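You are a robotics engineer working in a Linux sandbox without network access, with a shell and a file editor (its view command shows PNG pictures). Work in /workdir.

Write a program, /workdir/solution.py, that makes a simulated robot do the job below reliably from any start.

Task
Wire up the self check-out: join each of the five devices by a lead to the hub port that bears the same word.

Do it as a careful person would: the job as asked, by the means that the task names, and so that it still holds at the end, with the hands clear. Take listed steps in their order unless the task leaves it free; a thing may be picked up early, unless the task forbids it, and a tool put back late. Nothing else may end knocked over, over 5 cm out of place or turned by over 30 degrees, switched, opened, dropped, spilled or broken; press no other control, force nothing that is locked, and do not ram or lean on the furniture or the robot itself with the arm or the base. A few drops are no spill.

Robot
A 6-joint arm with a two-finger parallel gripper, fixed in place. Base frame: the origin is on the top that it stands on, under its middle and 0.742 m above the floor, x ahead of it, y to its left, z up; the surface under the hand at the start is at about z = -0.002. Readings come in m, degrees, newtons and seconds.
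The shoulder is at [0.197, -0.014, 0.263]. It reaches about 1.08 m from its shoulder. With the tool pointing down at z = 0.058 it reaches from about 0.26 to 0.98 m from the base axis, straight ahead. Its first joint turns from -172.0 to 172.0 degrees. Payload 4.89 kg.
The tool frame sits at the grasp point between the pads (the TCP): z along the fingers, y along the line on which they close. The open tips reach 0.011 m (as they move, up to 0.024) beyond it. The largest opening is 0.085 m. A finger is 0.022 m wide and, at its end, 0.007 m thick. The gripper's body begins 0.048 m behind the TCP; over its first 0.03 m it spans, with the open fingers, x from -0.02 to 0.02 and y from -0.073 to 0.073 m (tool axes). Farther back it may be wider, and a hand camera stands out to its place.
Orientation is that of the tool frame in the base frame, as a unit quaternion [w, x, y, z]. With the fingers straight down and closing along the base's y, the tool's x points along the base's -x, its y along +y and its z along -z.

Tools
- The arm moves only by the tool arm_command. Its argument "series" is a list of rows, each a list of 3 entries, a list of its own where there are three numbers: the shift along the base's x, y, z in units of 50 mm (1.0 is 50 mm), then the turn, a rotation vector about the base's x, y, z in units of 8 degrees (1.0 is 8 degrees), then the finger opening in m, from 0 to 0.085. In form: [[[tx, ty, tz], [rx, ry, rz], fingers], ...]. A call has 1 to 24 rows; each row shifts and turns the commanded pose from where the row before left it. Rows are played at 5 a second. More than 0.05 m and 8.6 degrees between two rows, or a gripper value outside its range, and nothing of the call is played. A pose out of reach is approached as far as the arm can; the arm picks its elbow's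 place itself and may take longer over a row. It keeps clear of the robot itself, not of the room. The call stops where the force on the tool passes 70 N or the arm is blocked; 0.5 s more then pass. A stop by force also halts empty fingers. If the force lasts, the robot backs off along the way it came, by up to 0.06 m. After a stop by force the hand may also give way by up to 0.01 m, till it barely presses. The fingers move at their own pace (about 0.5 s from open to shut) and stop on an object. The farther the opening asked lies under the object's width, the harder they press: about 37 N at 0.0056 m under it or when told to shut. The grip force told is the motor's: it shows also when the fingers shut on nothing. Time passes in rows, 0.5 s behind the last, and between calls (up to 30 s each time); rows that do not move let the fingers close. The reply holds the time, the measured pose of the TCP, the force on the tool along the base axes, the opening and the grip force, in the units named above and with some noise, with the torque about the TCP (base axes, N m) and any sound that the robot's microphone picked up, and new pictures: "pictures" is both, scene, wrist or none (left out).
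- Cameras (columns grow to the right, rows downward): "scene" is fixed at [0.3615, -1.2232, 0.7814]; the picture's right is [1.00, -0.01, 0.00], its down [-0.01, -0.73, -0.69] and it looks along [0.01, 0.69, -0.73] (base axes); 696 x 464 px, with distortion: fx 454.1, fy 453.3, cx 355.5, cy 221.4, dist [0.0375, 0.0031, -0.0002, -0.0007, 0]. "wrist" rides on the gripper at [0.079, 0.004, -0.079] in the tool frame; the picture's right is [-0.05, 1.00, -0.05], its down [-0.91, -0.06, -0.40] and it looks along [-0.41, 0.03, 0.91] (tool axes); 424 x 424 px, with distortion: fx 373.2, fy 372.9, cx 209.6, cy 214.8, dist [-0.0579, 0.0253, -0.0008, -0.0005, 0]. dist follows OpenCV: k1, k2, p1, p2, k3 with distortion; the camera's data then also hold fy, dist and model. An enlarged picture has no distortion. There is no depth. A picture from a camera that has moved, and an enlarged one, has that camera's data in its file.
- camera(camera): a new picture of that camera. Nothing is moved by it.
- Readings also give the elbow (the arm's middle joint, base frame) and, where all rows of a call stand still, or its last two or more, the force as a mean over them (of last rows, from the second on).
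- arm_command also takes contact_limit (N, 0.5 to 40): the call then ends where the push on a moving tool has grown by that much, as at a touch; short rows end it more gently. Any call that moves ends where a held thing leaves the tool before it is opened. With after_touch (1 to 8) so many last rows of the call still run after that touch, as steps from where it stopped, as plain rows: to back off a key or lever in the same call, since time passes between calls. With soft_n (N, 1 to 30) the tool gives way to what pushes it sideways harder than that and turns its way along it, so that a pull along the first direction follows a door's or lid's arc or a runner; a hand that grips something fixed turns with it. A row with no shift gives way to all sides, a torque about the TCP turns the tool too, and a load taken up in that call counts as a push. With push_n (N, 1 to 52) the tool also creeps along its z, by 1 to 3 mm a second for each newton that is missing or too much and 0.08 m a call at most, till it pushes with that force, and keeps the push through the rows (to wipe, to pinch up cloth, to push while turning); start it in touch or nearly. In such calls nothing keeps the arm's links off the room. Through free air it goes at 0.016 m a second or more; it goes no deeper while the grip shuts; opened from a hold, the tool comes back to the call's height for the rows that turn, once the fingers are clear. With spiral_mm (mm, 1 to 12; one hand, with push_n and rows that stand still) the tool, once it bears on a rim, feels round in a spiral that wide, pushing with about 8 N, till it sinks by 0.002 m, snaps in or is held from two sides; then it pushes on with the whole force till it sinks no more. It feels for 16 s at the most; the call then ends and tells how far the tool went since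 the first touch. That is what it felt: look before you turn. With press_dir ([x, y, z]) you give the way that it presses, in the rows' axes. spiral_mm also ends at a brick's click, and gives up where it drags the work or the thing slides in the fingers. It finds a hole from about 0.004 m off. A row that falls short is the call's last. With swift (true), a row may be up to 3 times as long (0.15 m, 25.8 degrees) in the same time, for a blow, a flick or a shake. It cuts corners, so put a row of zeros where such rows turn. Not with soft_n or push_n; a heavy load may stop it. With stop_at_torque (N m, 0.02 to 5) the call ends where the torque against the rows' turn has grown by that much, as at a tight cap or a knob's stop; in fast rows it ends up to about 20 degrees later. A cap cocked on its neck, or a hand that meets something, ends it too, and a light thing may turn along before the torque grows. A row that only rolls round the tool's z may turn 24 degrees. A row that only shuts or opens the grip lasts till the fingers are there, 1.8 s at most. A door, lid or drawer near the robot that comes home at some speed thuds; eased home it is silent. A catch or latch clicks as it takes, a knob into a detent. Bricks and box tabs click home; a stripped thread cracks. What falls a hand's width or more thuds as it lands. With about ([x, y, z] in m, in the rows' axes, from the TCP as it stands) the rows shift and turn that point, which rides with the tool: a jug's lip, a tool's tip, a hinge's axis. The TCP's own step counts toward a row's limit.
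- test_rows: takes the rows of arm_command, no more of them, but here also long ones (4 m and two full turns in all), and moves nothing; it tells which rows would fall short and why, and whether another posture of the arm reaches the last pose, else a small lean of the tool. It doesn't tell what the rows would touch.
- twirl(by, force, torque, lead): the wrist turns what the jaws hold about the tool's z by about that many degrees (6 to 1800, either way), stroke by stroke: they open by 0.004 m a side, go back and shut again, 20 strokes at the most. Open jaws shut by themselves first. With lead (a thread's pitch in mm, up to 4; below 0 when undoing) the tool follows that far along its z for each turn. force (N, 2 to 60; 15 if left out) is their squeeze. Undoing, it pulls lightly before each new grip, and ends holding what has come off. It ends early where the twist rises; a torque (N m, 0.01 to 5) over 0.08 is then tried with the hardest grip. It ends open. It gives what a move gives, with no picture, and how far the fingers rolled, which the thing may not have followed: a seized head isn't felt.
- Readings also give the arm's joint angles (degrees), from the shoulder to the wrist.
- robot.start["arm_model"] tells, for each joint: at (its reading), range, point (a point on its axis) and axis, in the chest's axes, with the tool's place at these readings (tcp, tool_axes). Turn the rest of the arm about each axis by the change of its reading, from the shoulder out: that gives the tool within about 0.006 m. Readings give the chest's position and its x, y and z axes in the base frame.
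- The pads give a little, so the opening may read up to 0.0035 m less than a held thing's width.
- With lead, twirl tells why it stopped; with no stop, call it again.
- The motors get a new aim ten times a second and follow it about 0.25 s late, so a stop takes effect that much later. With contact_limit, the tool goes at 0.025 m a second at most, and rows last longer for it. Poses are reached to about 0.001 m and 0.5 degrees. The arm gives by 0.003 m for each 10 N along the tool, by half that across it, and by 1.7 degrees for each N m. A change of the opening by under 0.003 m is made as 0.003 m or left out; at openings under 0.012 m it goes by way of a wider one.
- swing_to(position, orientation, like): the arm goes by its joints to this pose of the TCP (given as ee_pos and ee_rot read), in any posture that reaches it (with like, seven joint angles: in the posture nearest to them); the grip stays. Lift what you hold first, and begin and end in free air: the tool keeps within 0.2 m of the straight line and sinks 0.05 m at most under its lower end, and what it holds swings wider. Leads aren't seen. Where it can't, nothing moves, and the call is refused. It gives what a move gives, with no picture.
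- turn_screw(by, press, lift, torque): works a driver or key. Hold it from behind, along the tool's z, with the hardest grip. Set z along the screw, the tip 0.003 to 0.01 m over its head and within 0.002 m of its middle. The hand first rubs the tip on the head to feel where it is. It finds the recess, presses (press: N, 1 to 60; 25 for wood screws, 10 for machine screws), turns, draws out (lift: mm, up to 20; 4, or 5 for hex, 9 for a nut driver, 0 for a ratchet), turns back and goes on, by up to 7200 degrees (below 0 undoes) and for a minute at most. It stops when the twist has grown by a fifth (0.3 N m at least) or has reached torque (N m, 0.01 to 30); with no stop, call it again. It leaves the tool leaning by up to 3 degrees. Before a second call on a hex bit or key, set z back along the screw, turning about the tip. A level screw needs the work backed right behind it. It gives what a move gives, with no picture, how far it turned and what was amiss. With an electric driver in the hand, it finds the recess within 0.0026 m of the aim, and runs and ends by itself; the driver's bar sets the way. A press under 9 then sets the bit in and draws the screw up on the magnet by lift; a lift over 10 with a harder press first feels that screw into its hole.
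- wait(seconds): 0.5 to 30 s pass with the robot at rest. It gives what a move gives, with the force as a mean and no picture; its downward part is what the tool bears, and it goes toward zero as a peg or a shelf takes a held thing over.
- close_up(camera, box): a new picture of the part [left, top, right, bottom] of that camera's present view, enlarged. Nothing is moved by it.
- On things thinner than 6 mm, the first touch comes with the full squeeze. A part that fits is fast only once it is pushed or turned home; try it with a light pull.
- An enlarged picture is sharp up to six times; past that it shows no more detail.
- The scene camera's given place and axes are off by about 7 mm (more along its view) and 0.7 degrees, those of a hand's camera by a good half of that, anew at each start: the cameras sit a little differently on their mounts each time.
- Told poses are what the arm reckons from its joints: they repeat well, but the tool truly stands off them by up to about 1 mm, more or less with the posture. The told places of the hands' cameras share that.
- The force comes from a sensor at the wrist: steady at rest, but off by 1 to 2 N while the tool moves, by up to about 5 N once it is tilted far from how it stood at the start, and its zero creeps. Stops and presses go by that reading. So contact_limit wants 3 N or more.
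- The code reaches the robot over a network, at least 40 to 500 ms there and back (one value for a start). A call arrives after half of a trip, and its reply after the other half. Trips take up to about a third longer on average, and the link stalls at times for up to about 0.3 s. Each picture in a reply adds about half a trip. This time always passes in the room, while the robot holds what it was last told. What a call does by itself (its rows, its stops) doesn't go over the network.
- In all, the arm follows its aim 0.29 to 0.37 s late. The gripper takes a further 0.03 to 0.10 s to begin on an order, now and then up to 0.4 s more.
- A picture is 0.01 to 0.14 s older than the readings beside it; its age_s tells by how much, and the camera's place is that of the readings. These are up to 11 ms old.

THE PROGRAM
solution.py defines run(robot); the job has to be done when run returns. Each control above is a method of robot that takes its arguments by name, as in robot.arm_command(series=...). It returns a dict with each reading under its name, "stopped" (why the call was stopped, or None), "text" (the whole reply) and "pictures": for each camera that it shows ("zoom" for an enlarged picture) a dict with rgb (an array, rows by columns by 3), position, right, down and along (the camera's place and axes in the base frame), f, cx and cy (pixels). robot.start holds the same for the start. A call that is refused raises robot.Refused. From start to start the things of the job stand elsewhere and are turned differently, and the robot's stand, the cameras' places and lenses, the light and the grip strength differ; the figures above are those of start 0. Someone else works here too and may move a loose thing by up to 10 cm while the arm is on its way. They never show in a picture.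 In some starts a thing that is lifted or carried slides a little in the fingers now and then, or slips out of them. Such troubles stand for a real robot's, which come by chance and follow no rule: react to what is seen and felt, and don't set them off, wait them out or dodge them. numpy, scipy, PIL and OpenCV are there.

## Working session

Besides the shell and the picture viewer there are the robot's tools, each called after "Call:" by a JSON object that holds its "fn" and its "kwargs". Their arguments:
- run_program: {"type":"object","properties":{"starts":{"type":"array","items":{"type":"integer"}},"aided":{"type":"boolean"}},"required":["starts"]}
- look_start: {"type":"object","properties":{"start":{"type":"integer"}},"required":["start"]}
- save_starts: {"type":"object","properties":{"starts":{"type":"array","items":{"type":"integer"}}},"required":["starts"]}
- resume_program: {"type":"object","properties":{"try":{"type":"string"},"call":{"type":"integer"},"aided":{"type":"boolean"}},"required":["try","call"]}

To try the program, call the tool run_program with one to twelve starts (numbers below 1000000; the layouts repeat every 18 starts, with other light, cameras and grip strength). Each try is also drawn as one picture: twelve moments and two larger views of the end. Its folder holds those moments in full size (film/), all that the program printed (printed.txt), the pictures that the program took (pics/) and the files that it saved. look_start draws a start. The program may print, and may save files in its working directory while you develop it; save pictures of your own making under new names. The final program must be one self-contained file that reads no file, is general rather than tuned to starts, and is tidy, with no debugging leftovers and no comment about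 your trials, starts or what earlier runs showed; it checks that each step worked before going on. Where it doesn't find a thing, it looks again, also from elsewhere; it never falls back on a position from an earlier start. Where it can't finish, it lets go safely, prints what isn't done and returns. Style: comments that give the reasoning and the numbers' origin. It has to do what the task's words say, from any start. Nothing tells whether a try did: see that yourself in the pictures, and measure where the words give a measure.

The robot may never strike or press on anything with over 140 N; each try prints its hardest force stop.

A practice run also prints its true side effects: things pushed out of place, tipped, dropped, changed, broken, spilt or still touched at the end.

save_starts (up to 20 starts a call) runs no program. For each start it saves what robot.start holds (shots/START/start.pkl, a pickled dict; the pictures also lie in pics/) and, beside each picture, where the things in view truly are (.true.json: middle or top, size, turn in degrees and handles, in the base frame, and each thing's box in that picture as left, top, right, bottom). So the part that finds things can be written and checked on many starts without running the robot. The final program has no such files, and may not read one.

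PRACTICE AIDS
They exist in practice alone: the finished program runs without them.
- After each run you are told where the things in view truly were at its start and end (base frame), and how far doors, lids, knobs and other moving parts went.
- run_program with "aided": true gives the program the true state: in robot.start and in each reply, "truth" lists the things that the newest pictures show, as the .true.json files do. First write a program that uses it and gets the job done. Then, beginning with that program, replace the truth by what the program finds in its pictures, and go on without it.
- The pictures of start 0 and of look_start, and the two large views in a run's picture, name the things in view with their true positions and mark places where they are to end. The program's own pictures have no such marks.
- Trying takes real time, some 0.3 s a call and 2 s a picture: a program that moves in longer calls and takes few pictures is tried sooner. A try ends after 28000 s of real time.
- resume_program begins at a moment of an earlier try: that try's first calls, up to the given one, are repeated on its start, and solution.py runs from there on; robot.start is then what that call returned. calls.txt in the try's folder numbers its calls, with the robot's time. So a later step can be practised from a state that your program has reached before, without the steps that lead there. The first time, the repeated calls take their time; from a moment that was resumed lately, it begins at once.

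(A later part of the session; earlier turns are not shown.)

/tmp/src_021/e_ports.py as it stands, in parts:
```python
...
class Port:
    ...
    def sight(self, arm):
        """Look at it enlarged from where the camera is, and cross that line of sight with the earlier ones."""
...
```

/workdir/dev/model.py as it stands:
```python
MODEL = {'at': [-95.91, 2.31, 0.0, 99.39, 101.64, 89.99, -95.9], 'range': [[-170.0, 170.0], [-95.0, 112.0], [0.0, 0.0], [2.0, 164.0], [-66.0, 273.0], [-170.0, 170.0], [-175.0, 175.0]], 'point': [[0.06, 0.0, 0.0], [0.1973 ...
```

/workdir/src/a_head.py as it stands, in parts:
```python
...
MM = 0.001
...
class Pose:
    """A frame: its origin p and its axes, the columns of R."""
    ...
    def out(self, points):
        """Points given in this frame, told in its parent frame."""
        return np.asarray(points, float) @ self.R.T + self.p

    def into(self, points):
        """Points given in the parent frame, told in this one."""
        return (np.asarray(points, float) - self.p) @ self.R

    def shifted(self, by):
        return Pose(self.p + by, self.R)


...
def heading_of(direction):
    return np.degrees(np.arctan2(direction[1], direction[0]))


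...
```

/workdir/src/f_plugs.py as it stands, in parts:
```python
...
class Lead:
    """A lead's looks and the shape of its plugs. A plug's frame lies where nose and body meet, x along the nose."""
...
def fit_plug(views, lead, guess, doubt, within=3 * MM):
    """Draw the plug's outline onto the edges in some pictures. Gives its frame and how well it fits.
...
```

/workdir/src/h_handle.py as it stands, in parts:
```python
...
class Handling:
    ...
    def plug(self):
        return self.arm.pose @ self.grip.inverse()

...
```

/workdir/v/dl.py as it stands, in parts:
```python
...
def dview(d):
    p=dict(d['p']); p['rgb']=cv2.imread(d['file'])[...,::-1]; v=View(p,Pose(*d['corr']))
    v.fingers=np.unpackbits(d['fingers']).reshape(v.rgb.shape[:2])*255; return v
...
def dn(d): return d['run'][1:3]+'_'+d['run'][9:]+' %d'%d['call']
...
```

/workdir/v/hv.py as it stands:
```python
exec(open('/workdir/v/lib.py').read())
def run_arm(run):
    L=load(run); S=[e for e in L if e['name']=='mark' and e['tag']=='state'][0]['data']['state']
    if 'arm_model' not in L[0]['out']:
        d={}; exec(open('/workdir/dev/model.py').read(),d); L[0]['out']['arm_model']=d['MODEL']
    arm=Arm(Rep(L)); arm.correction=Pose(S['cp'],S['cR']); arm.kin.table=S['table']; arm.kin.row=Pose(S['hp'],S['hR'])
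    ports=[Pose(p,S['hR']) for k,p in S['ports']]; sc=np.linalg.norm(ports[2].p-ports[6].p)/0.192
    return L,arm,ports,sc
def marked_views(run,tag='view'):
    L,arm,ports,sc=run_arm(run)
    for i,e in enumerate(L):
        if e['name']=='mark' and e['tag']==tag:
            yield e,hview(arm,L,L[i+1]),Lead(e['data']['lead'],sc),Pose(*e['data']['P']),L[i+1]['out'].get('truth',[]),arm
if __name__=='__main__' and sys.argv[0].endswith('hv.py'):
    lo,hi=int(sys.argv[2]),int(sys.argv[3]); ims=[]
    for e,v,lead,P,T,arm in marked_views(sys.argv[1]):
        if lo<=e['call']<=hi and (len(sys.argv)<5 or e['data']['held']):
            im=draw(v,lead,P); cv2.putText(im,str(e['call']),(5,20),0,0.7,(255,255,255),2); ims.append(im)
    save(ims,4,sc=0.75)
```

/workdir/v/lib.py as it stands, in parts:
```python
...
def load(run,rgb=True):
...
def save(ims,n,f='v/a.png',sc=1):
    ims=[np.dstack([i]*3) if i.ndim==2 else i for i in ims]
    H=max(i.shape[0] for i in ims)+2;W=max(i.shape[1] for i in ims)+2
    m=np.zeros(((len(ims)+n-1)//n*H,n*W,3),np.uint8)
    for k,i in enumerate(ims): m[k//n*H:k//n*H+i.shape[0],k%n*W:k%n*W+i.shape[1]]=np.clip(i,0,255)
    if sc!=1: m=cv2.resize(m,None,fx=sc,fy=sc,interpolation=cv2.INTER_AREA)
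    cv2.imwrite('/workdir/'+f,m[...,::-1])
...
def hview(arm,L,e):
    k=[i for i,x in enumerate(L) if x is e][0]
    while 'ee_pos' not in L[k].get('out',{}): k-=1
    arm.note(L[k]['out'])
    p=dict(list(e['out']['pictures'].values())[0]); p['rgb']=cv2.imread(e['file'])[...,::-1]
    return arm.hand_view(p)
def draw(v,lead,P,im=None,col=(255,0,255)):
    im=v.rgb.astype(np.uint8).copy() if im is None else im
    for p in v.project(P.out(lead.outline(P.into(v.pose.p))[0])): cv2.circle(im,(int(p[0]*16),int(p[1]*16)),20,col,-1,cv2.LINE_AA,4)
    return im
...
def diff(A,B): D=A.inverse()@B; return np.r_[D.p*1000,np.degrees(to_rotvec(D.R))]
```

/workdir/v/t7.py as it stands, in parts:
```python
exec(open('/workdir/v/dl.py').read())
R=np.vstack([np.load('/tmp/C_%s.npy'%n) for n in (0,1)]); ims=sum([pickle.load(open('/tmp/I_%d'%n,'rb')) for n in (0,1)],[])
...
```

```bash
cd /workdir && export OMP_NUM_THREADS=1 OPENBLAS_NUM_THREADS=1; cat > v/mkh.py <<'E'
exec(open('/workdir/v/hv.py').read())
D=[]
def pk(P): return (P.p,P.R)
for d in sorted(glob.glob('/workdir/runs/0*')):
    run=os.path.basename(d)
    if int(run[:3])<20: continue
    L,arm,ports,sc=run_arm(run); k=0
    for i,e in enumerate(L):
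        if e['name']=='mark' and e['tag']=='job':
            k=0; j=i
            while 'pic' not in L[j]: j-=1
            eye=hview(arm,L,L[j]).pose.p
        if e['name']=='mark' and e['tag']=='view' and 'truth' in L[i+1]['out']:
            x=L[i+1]; v=hview(arm,L,x); P=Pose(*e['data']['P'])
            T=[t for t in x['out']['truth'] if t['name']==e['data']['lead']+' plug']
            k+=1
            if not T: continue
            D.append(dict(run=run,call=x['call'],file=x['file'],p=dict(list(x['out']['pictures'].values())[0]),corr=pk(arm.correction),row=pk(arm.kin.row),sc=sc,t=min(T,key=lambda t:np.linalg.norm(t['centre']-P.p)),
              fingers=np.packbits(v.fingers>0),P=pk(P),lead=e['data']['lead'],held=e['data']['held'],k=k,tool=pk(arm.pose),eye=eye))
pickle.dump(D,open('/workdir/v/H.pkl','wb')); print(len(D),D[0]['t'])
E
python3 v/mkh.py; cat > v/h1.py <<'E'
exec(open('/workdir/v/dl.py').read())
H=pickle.load(open('/workdir/v/H.pkl','rb'))
def terr(d,lead,P):
    t=d['t']; c=P.out([(lead.nose-lead.body-lead.relief)/2,0,0]); e=(t['centre']-c)@P.R*1000
    return np.r_[e,(t['yaw']+90-heading_of(P.R[:,0])+180)%360-180,t['tilt']-90+np.degrees(np.arcsin(P.R[2,0]))]
if sys.argv[0].endswith('h1.py'):
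  ims=[];n=0
  for d in H:
    if not d['held'] or d['k']!=2: continue
    v=dview(d); lead=Lead(d['lead'],d['sc']); P=Pose(*d['P']); n+=1
    f,q=fit_plug([v],lead,P,(1.5,0.5,1,0.1,3,0.5),2*MM); e=terr(d,lead,P); up=P.into(f.out([lead.nose,0,0]))[2]*1000
    if q<0.55 or abs(up)>1.5 or abs(e[4])>4 or abs(e[2])>2.2 or d['run']=='023_start44' and d['call']<200:
        print(len(ims),dn(d),d['lead'],'q %.2f up %.1f'%(q,up),diff(P,f).round(1),'T',e.round(1))
        im=draw(v,lead,f,draw(v,lead,P),(0,255,0)); cv2.putText(im,str(len(ims)),(5,25),0,0.9,(255,255,255),2); ims.append(im)
  print(n); save(ims[:24],6,sc=0.55)
E
python3 v/h1.py
```

```text
807 {'name': 'yellow plug', 'centre': [0.489, -0.922, 0.004], 'size': [0.015, 0.012, 0.051], 'yaw': -98.0, 'tilt': 90, 'foot_top_z': [-0.002, 0.011]}
0 20_18 277 red q 0.00 up -0.2 [-0.1  0.  -0.2 -0.   0.2  0. ] T [-0.   0.3 -1.3  0.1  0.1]
1 20_18 318 red q 0.00 up -0.7 [-0.3  0.  -0.5 -0.   0.6  0. ] T [ 0.1  1.  -1.4 -0.2 -0. ]
2 20_18 432 black q 0.29 up -1.1 [-0.6  0.  -0.9  0.   1.1 -0. ] T [-0.   1.2 -1.4 -0.1  0. ]
3 20_21 426 blue q 0.76 up 2.0 [ 0.3 -0.2  1.3 -0.  -3.1  0.1] T [-1.9 -0.2  0.6 -0.7  2.9]
4 20_22 465 black q 0.52 up -1.0 [ 0.1 -0.  -0.6  0.   2.2 -0. ] T [-1.3  0.6  0.8  0.  -3.1]
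5 20_27 288 grey q 0.87 up 2.4 [ 0.  -0.5  1.8  0.  -3.9  0.2] T [ 0.2 -0.3 -0.8 -0.2  0. ]
6 20_27 453 yellow q 0.29 up 0.3 [-0.1 -0.   0.2 -0.  -0.5  0. ] T [-0.5 -0.7  0.   0.5  0.1]
7 21_19 212 red q 0.00 up -0.5 [-0.2 -0.  -0.4  0.   0.4 -0. ] T [-0.2 -0.7 -0.3 -0.2  0.2]
8 21_19 287 blue q 0.30 up -0.8 [-0.4 -0.  -0.6  0.   0.7 -0. ] T [ 0.7 -0.5 -1.2 -0.1  4.3]
9 21_19 324 red q 0.00 up -0.6 [-0.3  0.  -0.5 -0.   0.6  0. ] T [-0.2 -0.9  0.6 -0.3 -2.1]
10 21_19 365 black q 0.25 up -0.6 [-0.2  0.  -0.5  0.   0.9 -0. ] T [-1.6  1.   0.7  0.7 -1. ]
11 21_20 181 grey q 0.20 up 0.2 [-0.6 -0.  -0.   0.  -1.4 -0. ] T [-0.5  1.2 -0.   0.1 -0.1]
12 21_20 214 red q 0.00 up 0.2 [ 0.1 -0.   0.1  0.  -0.2 -0. ] T [ 1.  -0.4 -0.5  0.3  0.2]
13 21_20 253 red q 0.00 up -0.4 [-0.2 -0.  -0.3  0.   0.4 -0. ] T [ 0.8 -0.  -0.  -0.7  0. ]
14 21_23 171 red q 0.00 up -0.4 [-0.2  0.  -0.3 -0.   0.3  0. ] T [-0.5  0.3 -0.  -0.1  0.4]
15 21_24 263 red q 0.00 up -0.5 [-0.3 -0.  -0.4  0.   0.5 -0. ] T [ 0.3 -0.3 -0.6 -0.2  0.2]
16 21_24 438 red q 0.00 up -0.7 [-0.4  0.  -0.5 -0.   0.6  0. ] T [-0.3 -1.4 -0.8 -0.5  0.1]
17 21_25 199 red q 0.00 up 0.5 [ 0.2  0.   0.4 -0.  -0.5  0. ] T [-0.1  0.   0.6  0.2 -0.2]
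18 21_25 241 red q 0.00 up -0.2 [-0.1 -0.  -0.1  0.   0.2 -0. ] T [ 0.2  0.9 -2.2 -0.6  0. ]
19 21_25 493 black q 0.77 up 1.6 [ 0.3  0.   1.3  0.  -2.   0. ] T [-0.7 -0.1  1.1  0.4  0.1]
20 21_26 329 red q 0.00 up 0.1 [ 0.   0.   0.1 -0.  -0.1  0. ] T [ 0.2 -0.2 -0.3  0.2  0.1]
21 21_26 369 red q 0.00 up -0.1 [-0.1  0.  -0.1 -0.   0.1  0. ] T [-0.6 -0.3 -0.3  0.  -1.2]
22 21_26 449 black q 0.45 up -0.1 [ 0.1 -0.  -0.   0.   0.4  0. ] T [ 0.1  0.5 -0.2 -0.1 -0. ]
23 21_29 129 grey q 0.91 up 2.8 [-0.  -0.4  1.9 -0.  -5.4  0.2] T [ 0.4 -0.5 -0.8  0.9  0.1]
24 21_29 188 red q 0.00 up -0.1 [-0.1 -0.  -0.1  0.   0.1 -0. ] T [ 0.6 -0.7 -0.3  0.5 -0.1]
25 21_29 229 red q 0.00 up -0.3 [-0.2  0.  -0.2 -0.   0.3  0. ] T [ 0.   0.3 -0.8  0.7 -1.1]
26 21_30 229 red q 0.00 up -0.1 [-0.  -0.  -0.1  0.   0.1 -0. ] T [-0.2  0.7 -0.7 -0.1 -0.1]
27 21_30 266 red q 0.00 up -0.3 [-0.1  0.  -0.2 -0.   0.2  0. ] T [-0.8 -0.7 -0.1 -0.8  0. ]
28 21_31 203 red q 0.00 up -0.0 [-0. -0. -0.  0.  0. -0.] T [ 0.1 -0.1  0.5 -0.5  0.1]
29 21_31 277 red q 0.00 up 0.9 [ 0.5 -0.   0.7  0.  -0.9 -0. ] T [ 0.2 -0.   1.6 -0.1 -2.8]
30 21_32 251 red q 0.00 up -0.0 [-0. -0. -0.  0.  0. -0.] T [-0.9  0.   0.4  0.5 -0. ]
31 21_34 201 red q 0.00 up 0.2 [ 0.1 -0.   0.1  0.  -0.1 -0. ] T [-0.   1.   0.5 -0.2  0.1]
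32 21_34 240 red q 0.00 up 0.5 [ 0.3  0.   0.4 -0.  -0.5  0. ] T [-0.2  0.2  1.1 -0.3 -1.1]
33 21_35 177 red q 0.00 up -0.3 [-0.2 -0.  -0.3  0.   0.3 -0. ] T [-0.6  1.1 -0.4 -0.4 -1. ]
34 23_32 355 red q 0.00 up 0.2 [ 0.1 -0.   0.1  0.  -0.1 -0. ] T [ 0.4  0.6  0.6 -0.5 -3.1]
35 23_32 473 black q 0.33 up 0.1 [ 0.   0.   0.1  0.  -0.1 -0. ] T [-0.3  0.4 -0.6  0.4 -0.1]
36 23_39 256 red q 0.00 up -1.0 [-0.5 -0.  -0.8  0.   0.9 -0. ] T [ 0.9  0.4 -0.1  0.2 -0.2]
37 23_39 344 black q 0.94 up -1.6 [-0.8 -0.1 -1.4  0.   1.2  0.1] T [ 0.   0.4 -0.2 -0.5  0.4]
38 23_39 451 blue q 0.35 up -1.3 [-0.7 -0.  -1.  -0.   1.2  0. ] T [-0.3 -0.3 -3.9  0.1  0.1]
39 23_40 495 black q 0.31 up -0.2 [-0.1 -0.1 -0.2 -0.   0.   0.1] T [-0.6 -0.5  0.8 -0.1 -4.1]
40 23_44 166 yellow q 0.68 up 0.3 [-0.1  0.3  0.2 -0.  -0.5 -0.1] T [-0.4  0.5 -0.4 -0.1  0.3]
41 23_44 422 grey q 0.86 up 2.2 [-0.4 -0.1  1.4  0.  -4.9  0. ] T [-0.6  0.  -0.2  0.1  1.8]
42 23_44 455 red q 0.00 up -0.4 [-0.2  0.  -0.3 -0.   0.3  0. ] T [-0.6 -0.1 -0.3 -0.   1. ]
43 23_44 674 red q 0.00 up 0.5 [ 0.3  0.   0.4 -0.  -0.5  0. ] T [-0.1  0.1  0.4 -0.8 -1. ]
44 23_46 177 red q 0.00 up -0.6 [-0.4 -0.  -0.5  0.   0.6 -0. ] T [-0.   0.3  0.1 -0.  -0.1]
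45 23_46 332 black q 0.41 up -0.4 [-0.6  0.2 -0.4 -0.  -0.2 -0.1] T [ 0.3 -0.1 -0.3  0.4 -0.1]
46 23_47 131 grey q 0.89 up 2.0 [-0.1 -0.5  1.4 -0.  -4.   0.2] T [-0.  -0.3 -0.7  0.3 -0.3]
47 23_48 180 black q 0.37 up -0.5 [-0.6  0.1 -0.4  0.   0.4 -0.2] T [-0.6  0.6  1.6 -0.9 -9. ]
48 23_50 335 red q 0.00 up -0.3 [-0.1 -0.  -0.2  0.   0.2 -0. ] T [-0.9 -0.1 -0.3  0.  -0.2]
49 23_50 375 red q 0.00 up 0.4 [ 0.2  0.   0.3 -0.  -0.4  0. ] T [-0.3 -0.   0.5 -0.6 -3.1]
50 23_51 446 red q 0.00 up -0.2 [-0.1  0.  -0.1 -0.   0.2  0. ] T [-0.1  0.5  0.2 -0.4 -1. ]
51 23_54 249 red q 0.00 up -0.2 [-0.1 -0.  -0.2  0.   0.2 -0. ] T [-0.4 -0.1 -0.4 -0.1 -0.2]
52 23_54 286 red q 0.00 up -0.4 [-0.2  0.  -0.3 -0.   0.3  0. ] T [ 1.   0.5 -0.2 -0.2 -0.1]
53 23_81 240 red q 0.00 up -0.5 [-0.2  0.  -0.3 -0.   0.4  0. ] T [-0.8  0.5 -0.   0.4 -0.2]
54 23_81 417 red q 0.00 up 0.5 [ 0.2 -0.   0.4  0.  -0.4 -0. ] T [-0.3 -0.7  0.1  0.1 -1.1]
55 23_81 515 black q 0.47 up -0.5 [-0.7 -0.2 -0.4  0.   0.5 -0. ] T [ -2.4  -0.6   4.1  -0.3 -13.8]
294
```

View /workdir/v/a.png

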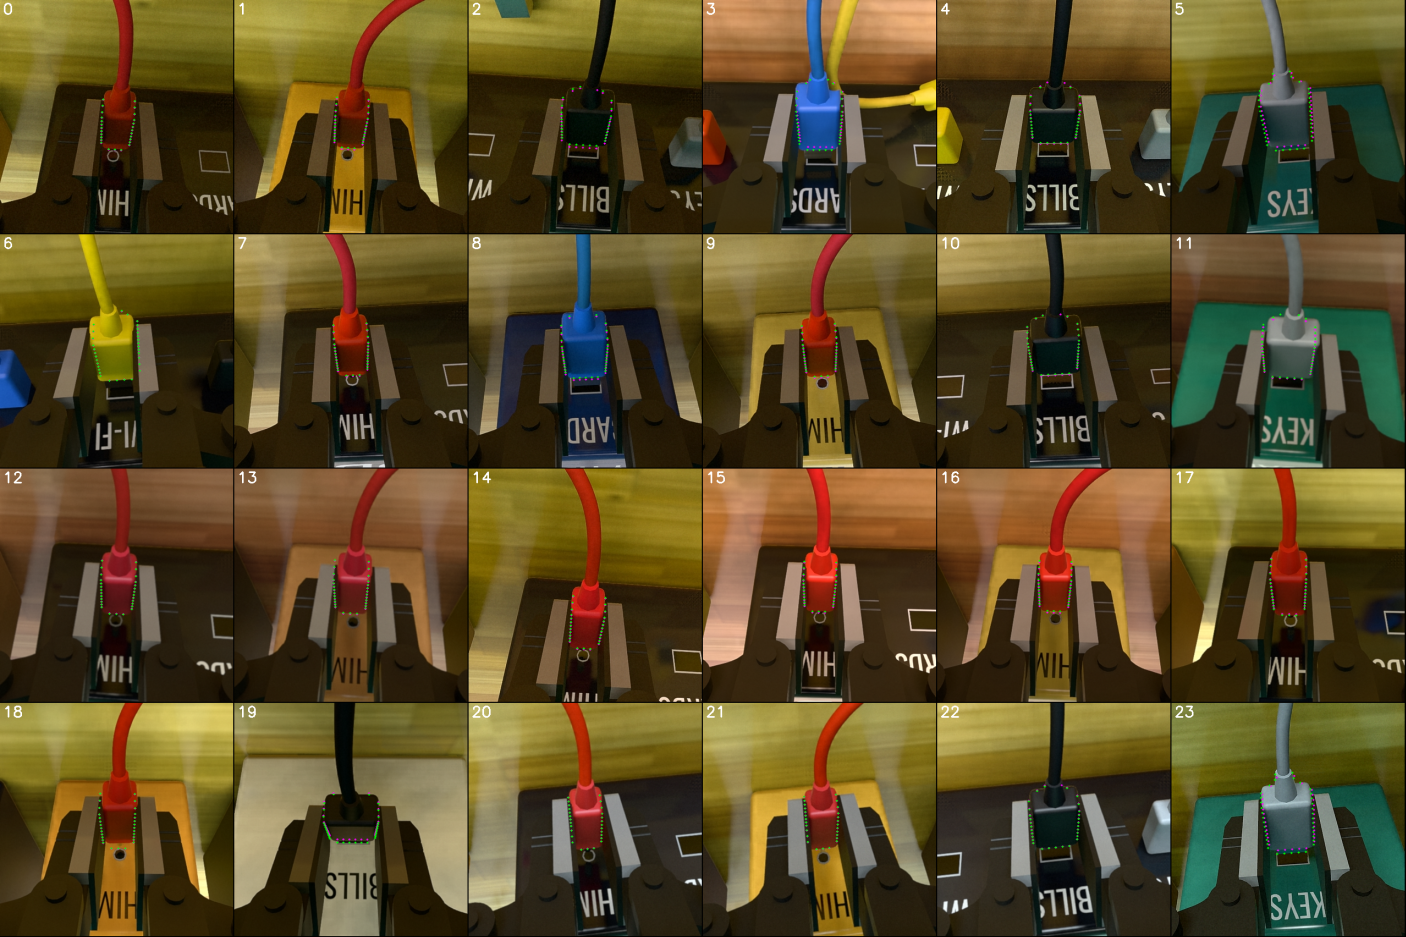

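```bash
cd /workdir && export OMP_NUM_THREADS=1 OPENBLAS_NUM_THREADS=1; grep -v '^\.\.\.' runs/023_start44/printed.txt | head -40 | grep -v push | cut -c1-150 | sed 's/  */ /g'; cat > v/h2.py <<'E'
exec(open('/workdir/v/h1.py').read().split("if sys.argv")[0])
ims=[];n=0
for d in H:
    if d['run']=='023_start44' and d['call'] in (166,) or d['run']=='023_start44' and d['k'] in(2,6,7) and d['call']<400:
        v=dview(d); ims.append(draw(v,Lead(d['lead'],d['sc']),Pose(*d['P']))); print(len(ims)-1,d['call'],d['t'])
for d in H:
    if d['held']: continue
    v=dview(d); lead=Lead(d['lead'],d['sc']); plug=Pose(*d['P']); n+=1; sight=d['eye']-plug.out(lead.middle)
    fits=[fit_plug([v], lead, plug.shifted(sight * z / sight[2]), (0.15, 1.5, 0, 0, 0, 1), 2 * MM) for z in np.arange(0, 0.025, 3 * MM)]
    q=np.array([f[1] for f in fits]); e=terr(d,lead,plug)
    if q.max()>max(0.45,q[0]+0.2) or e[2]>1.8:
        print(len(ims),dn(d),d['lead'],q[:6].round(2),e.round(1))
        im=draw(v,lead,fits[q.argmax()][0],draw(v,lead,fits[0][0]),(0,255,0)); cv2.putText(im,str(len(ims)),(5,25),0,0.9,(255,255,255),2); ims.append(im)
print(n); save(ims[:18],6,sc=0.55)
E
python3 v/h2.py
```

```text
== [123] 9 yellow (40, 0, 0, -15) o13 post 1 at [-14. -24. -13.] -> [-100. -44. -25.]
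 took [-0.1 0. 0.2 0.2 -0.3 -0.2] w 15.2/14.9 gf 42.9 moved [-0.1 0.4 0. 0.2]
== [139] 9 yellow (30, 0, -8, -15) o13 post 1 at [-96. -42. -9.] -> [-100. 78. 0.]
 took [ 0.5 -0.4 -0.8 0.4 0.1 -0.4] w 15.2/14.9 gf 42.9 moved [-0.1 0.5 0. 0. ]
== [156] 9 yellow (10, 0) o3 post 1 at [-98. 87. 35.] FIX
 took [-0.2 -0.7 0.4 0.1 0.2 -0. ] w 14.7/14.9 gf 42.4 moved [-0.1 0.2 0. 0.1]
 hand [-0. 0.3 -0. 0. 0. 0. ] q 0.68 w 14.7 T [-0.4 0.2 -0.4] y-0 t90
 hand [ 0. -0.3 0. -0. 0. 0. ] q 0.74 w 18.5 T [-0.4 -0.5 -0.6] y-0 t90
 hand [-0.1 0. -0.2 -0. 0.3 0. ] q 0.30 w 14.7 T [-1.4 0.6 1.5] y-0 t89
 hand [ 0. -0. 0. -0. -0. -0.] q 0.41 w 14.7 T [-1.2 0.5 0.3] y0 t91
 hand [-0. -0. 0. -0. 0. -0.] q 0.41 w 14.7 T [-2. 0.8 1.3] y-0 t91
 hand [-0. -0. 0. 0. 0. 0.] q 0.42 w 14.7 T [-1.1 0.4 1. ] y-0 t91
 hand [-0. -0. 0. 0. 0. 0.] q 0.43 w 14.7 T [-1.9 0.5 1.2] y-0 t91
 hand [-0. -0. 0. 0. -0. 0.] q 0.47 w 14.7 T [-1.8 1. 1.3] y-0 t91
 hand [ 0. -0. 0. 0. -0. 0.] q 0.47 w 14.7 T [-1.5 0.7 1.3] y-0 t91
 hand [-0. 0. 0. 0. 0. 0.] q 0.45 w 14.7 T [-1.2 0.5 1. ] y-0 t91
the yellow lead at its device: the plug does not go into its port
== [339] 9 yellow (35, 0, 0, -15) o13 post 1 at [-26. -10. -12.] -> [-70. -30. -25.]
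 took [-0.2 -0.3 -0.5 0.1 0.1 -0.3] w 14.7/14.9 gf 43.1 moved [-0.1 0.7 0. -0.1]
== [354] 9 yellow (45, 0) o9 post 1 at [-68. -32. -23.] FIX
 took [-0.3 -0.4 -0.7 -0.3 -0. -0.1] w 14.7/14.9 gf 42.5 moved [-0. 0.4 0. 0.5]
 hand [ 0. -0. 0. 0. -0. 0.] q 0.94 w 14.7 T [ 0.1 -0.1 0.1] y-0 t91
 hand [ 0. -0.4 0. -0. 0. -0. ] q 0.69 w 18.7 T [-0.1 -0. -0.4] y1 t92
== [412] 1 grey (25, 0) o3 post 1 at [-139. 1. 0.] 
 took [ 0.2 -0.1 -0.3 -0.4 0.1 0.2] w 16.8/16.8 gf 43.4 moved [-0. 0.1 0. 0.1]
 hand [-0.4 -0.1 1.4 0. -4.9 0. ] q 0.86 w 16.8 T [-0.3 0.1 -0.3] y0 t92
== [445] 7 red (25, 0) o3 post 1 at [-45. -27. 29.] 
0 166 {'name': 'yellow plug', 'centre': [0.451, -0.491, 0.034], 'size': [0.015, 0.012, 0.05], 'yaw': -86.0, 'tilt': 90, 'foot_top_z': [0.028, 0.041]}
1 233 {'name': 'yellow plug', 'centre': [0.483, -0.911, 0.036], 'size': [0.015, 0.012, 0.05], 'yaw': -86.0, 'tilt': 91, 'foot_top_z': [0.027, 0.045]}
2 248 {'name': 'yellow plug', 'centre': [0.485, -0.91, 0.033], 'size': [0.015, 0.012, 0.05], 'yaw': -86.0, 'tilt': 91, 'foot_top_z': [0.024, 0.042]}
3 365 {'name': 'yellow plug', 'centre': [0.452, -0.492, 0.034], 'size': [0.015, 0.012, 0.05], 'yaw': -86.0, 'tilt': 91, 'foot_top_z': [0.028, 0.04]}
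4 20_27 590 black [0.34 0.49 0.55 0.51 0.66 0.67] [-2.7  1.  13.5  1.3  5. ]
5 20_27 637 black [0.32 0.37 0.44 0.49 0.63 0.55] [-2.8  1.2 13.5  1.2  5. ]
6 20_28 489 grey [0.43 0.75 0.24 0.21 0.14 0.09] [-0.9 -0.2  0.4  0.9  0. ]
7 21_25 234 red [0.35 0.63 0.33 0.38 0.34 0.17] [ 0.1 -0.4  2.  -2.   0. ]
8 21_26 549 yellow [0.27 0.36 0.31 0.3  0.4  0.37] [-0.2 -0.8  3.2 -5.6 -6. ]
9 23_39 444 blue [0.39 0.7  0.35 0.15 0.13 0.11] [-0.1 -0.3 -0.4  0.1  0. ]
10 23_44 707 yellow [0.23 0.54 0.36 0.37 0.43 0.36] [ 0.1  0.4  3.5 -0.1 -8. ]
11 23_48 173 black [0.65 0.5  0.3  0.22 0.19 0.2 ] [-0.3  0.3  1.9  0.6 -9. ]
12 23_81 508 black [0.49 0.25 0.26 0.24 0.22 0.26] [ -2.6  -0.1   4.3   0.6 -17. ]
467
```

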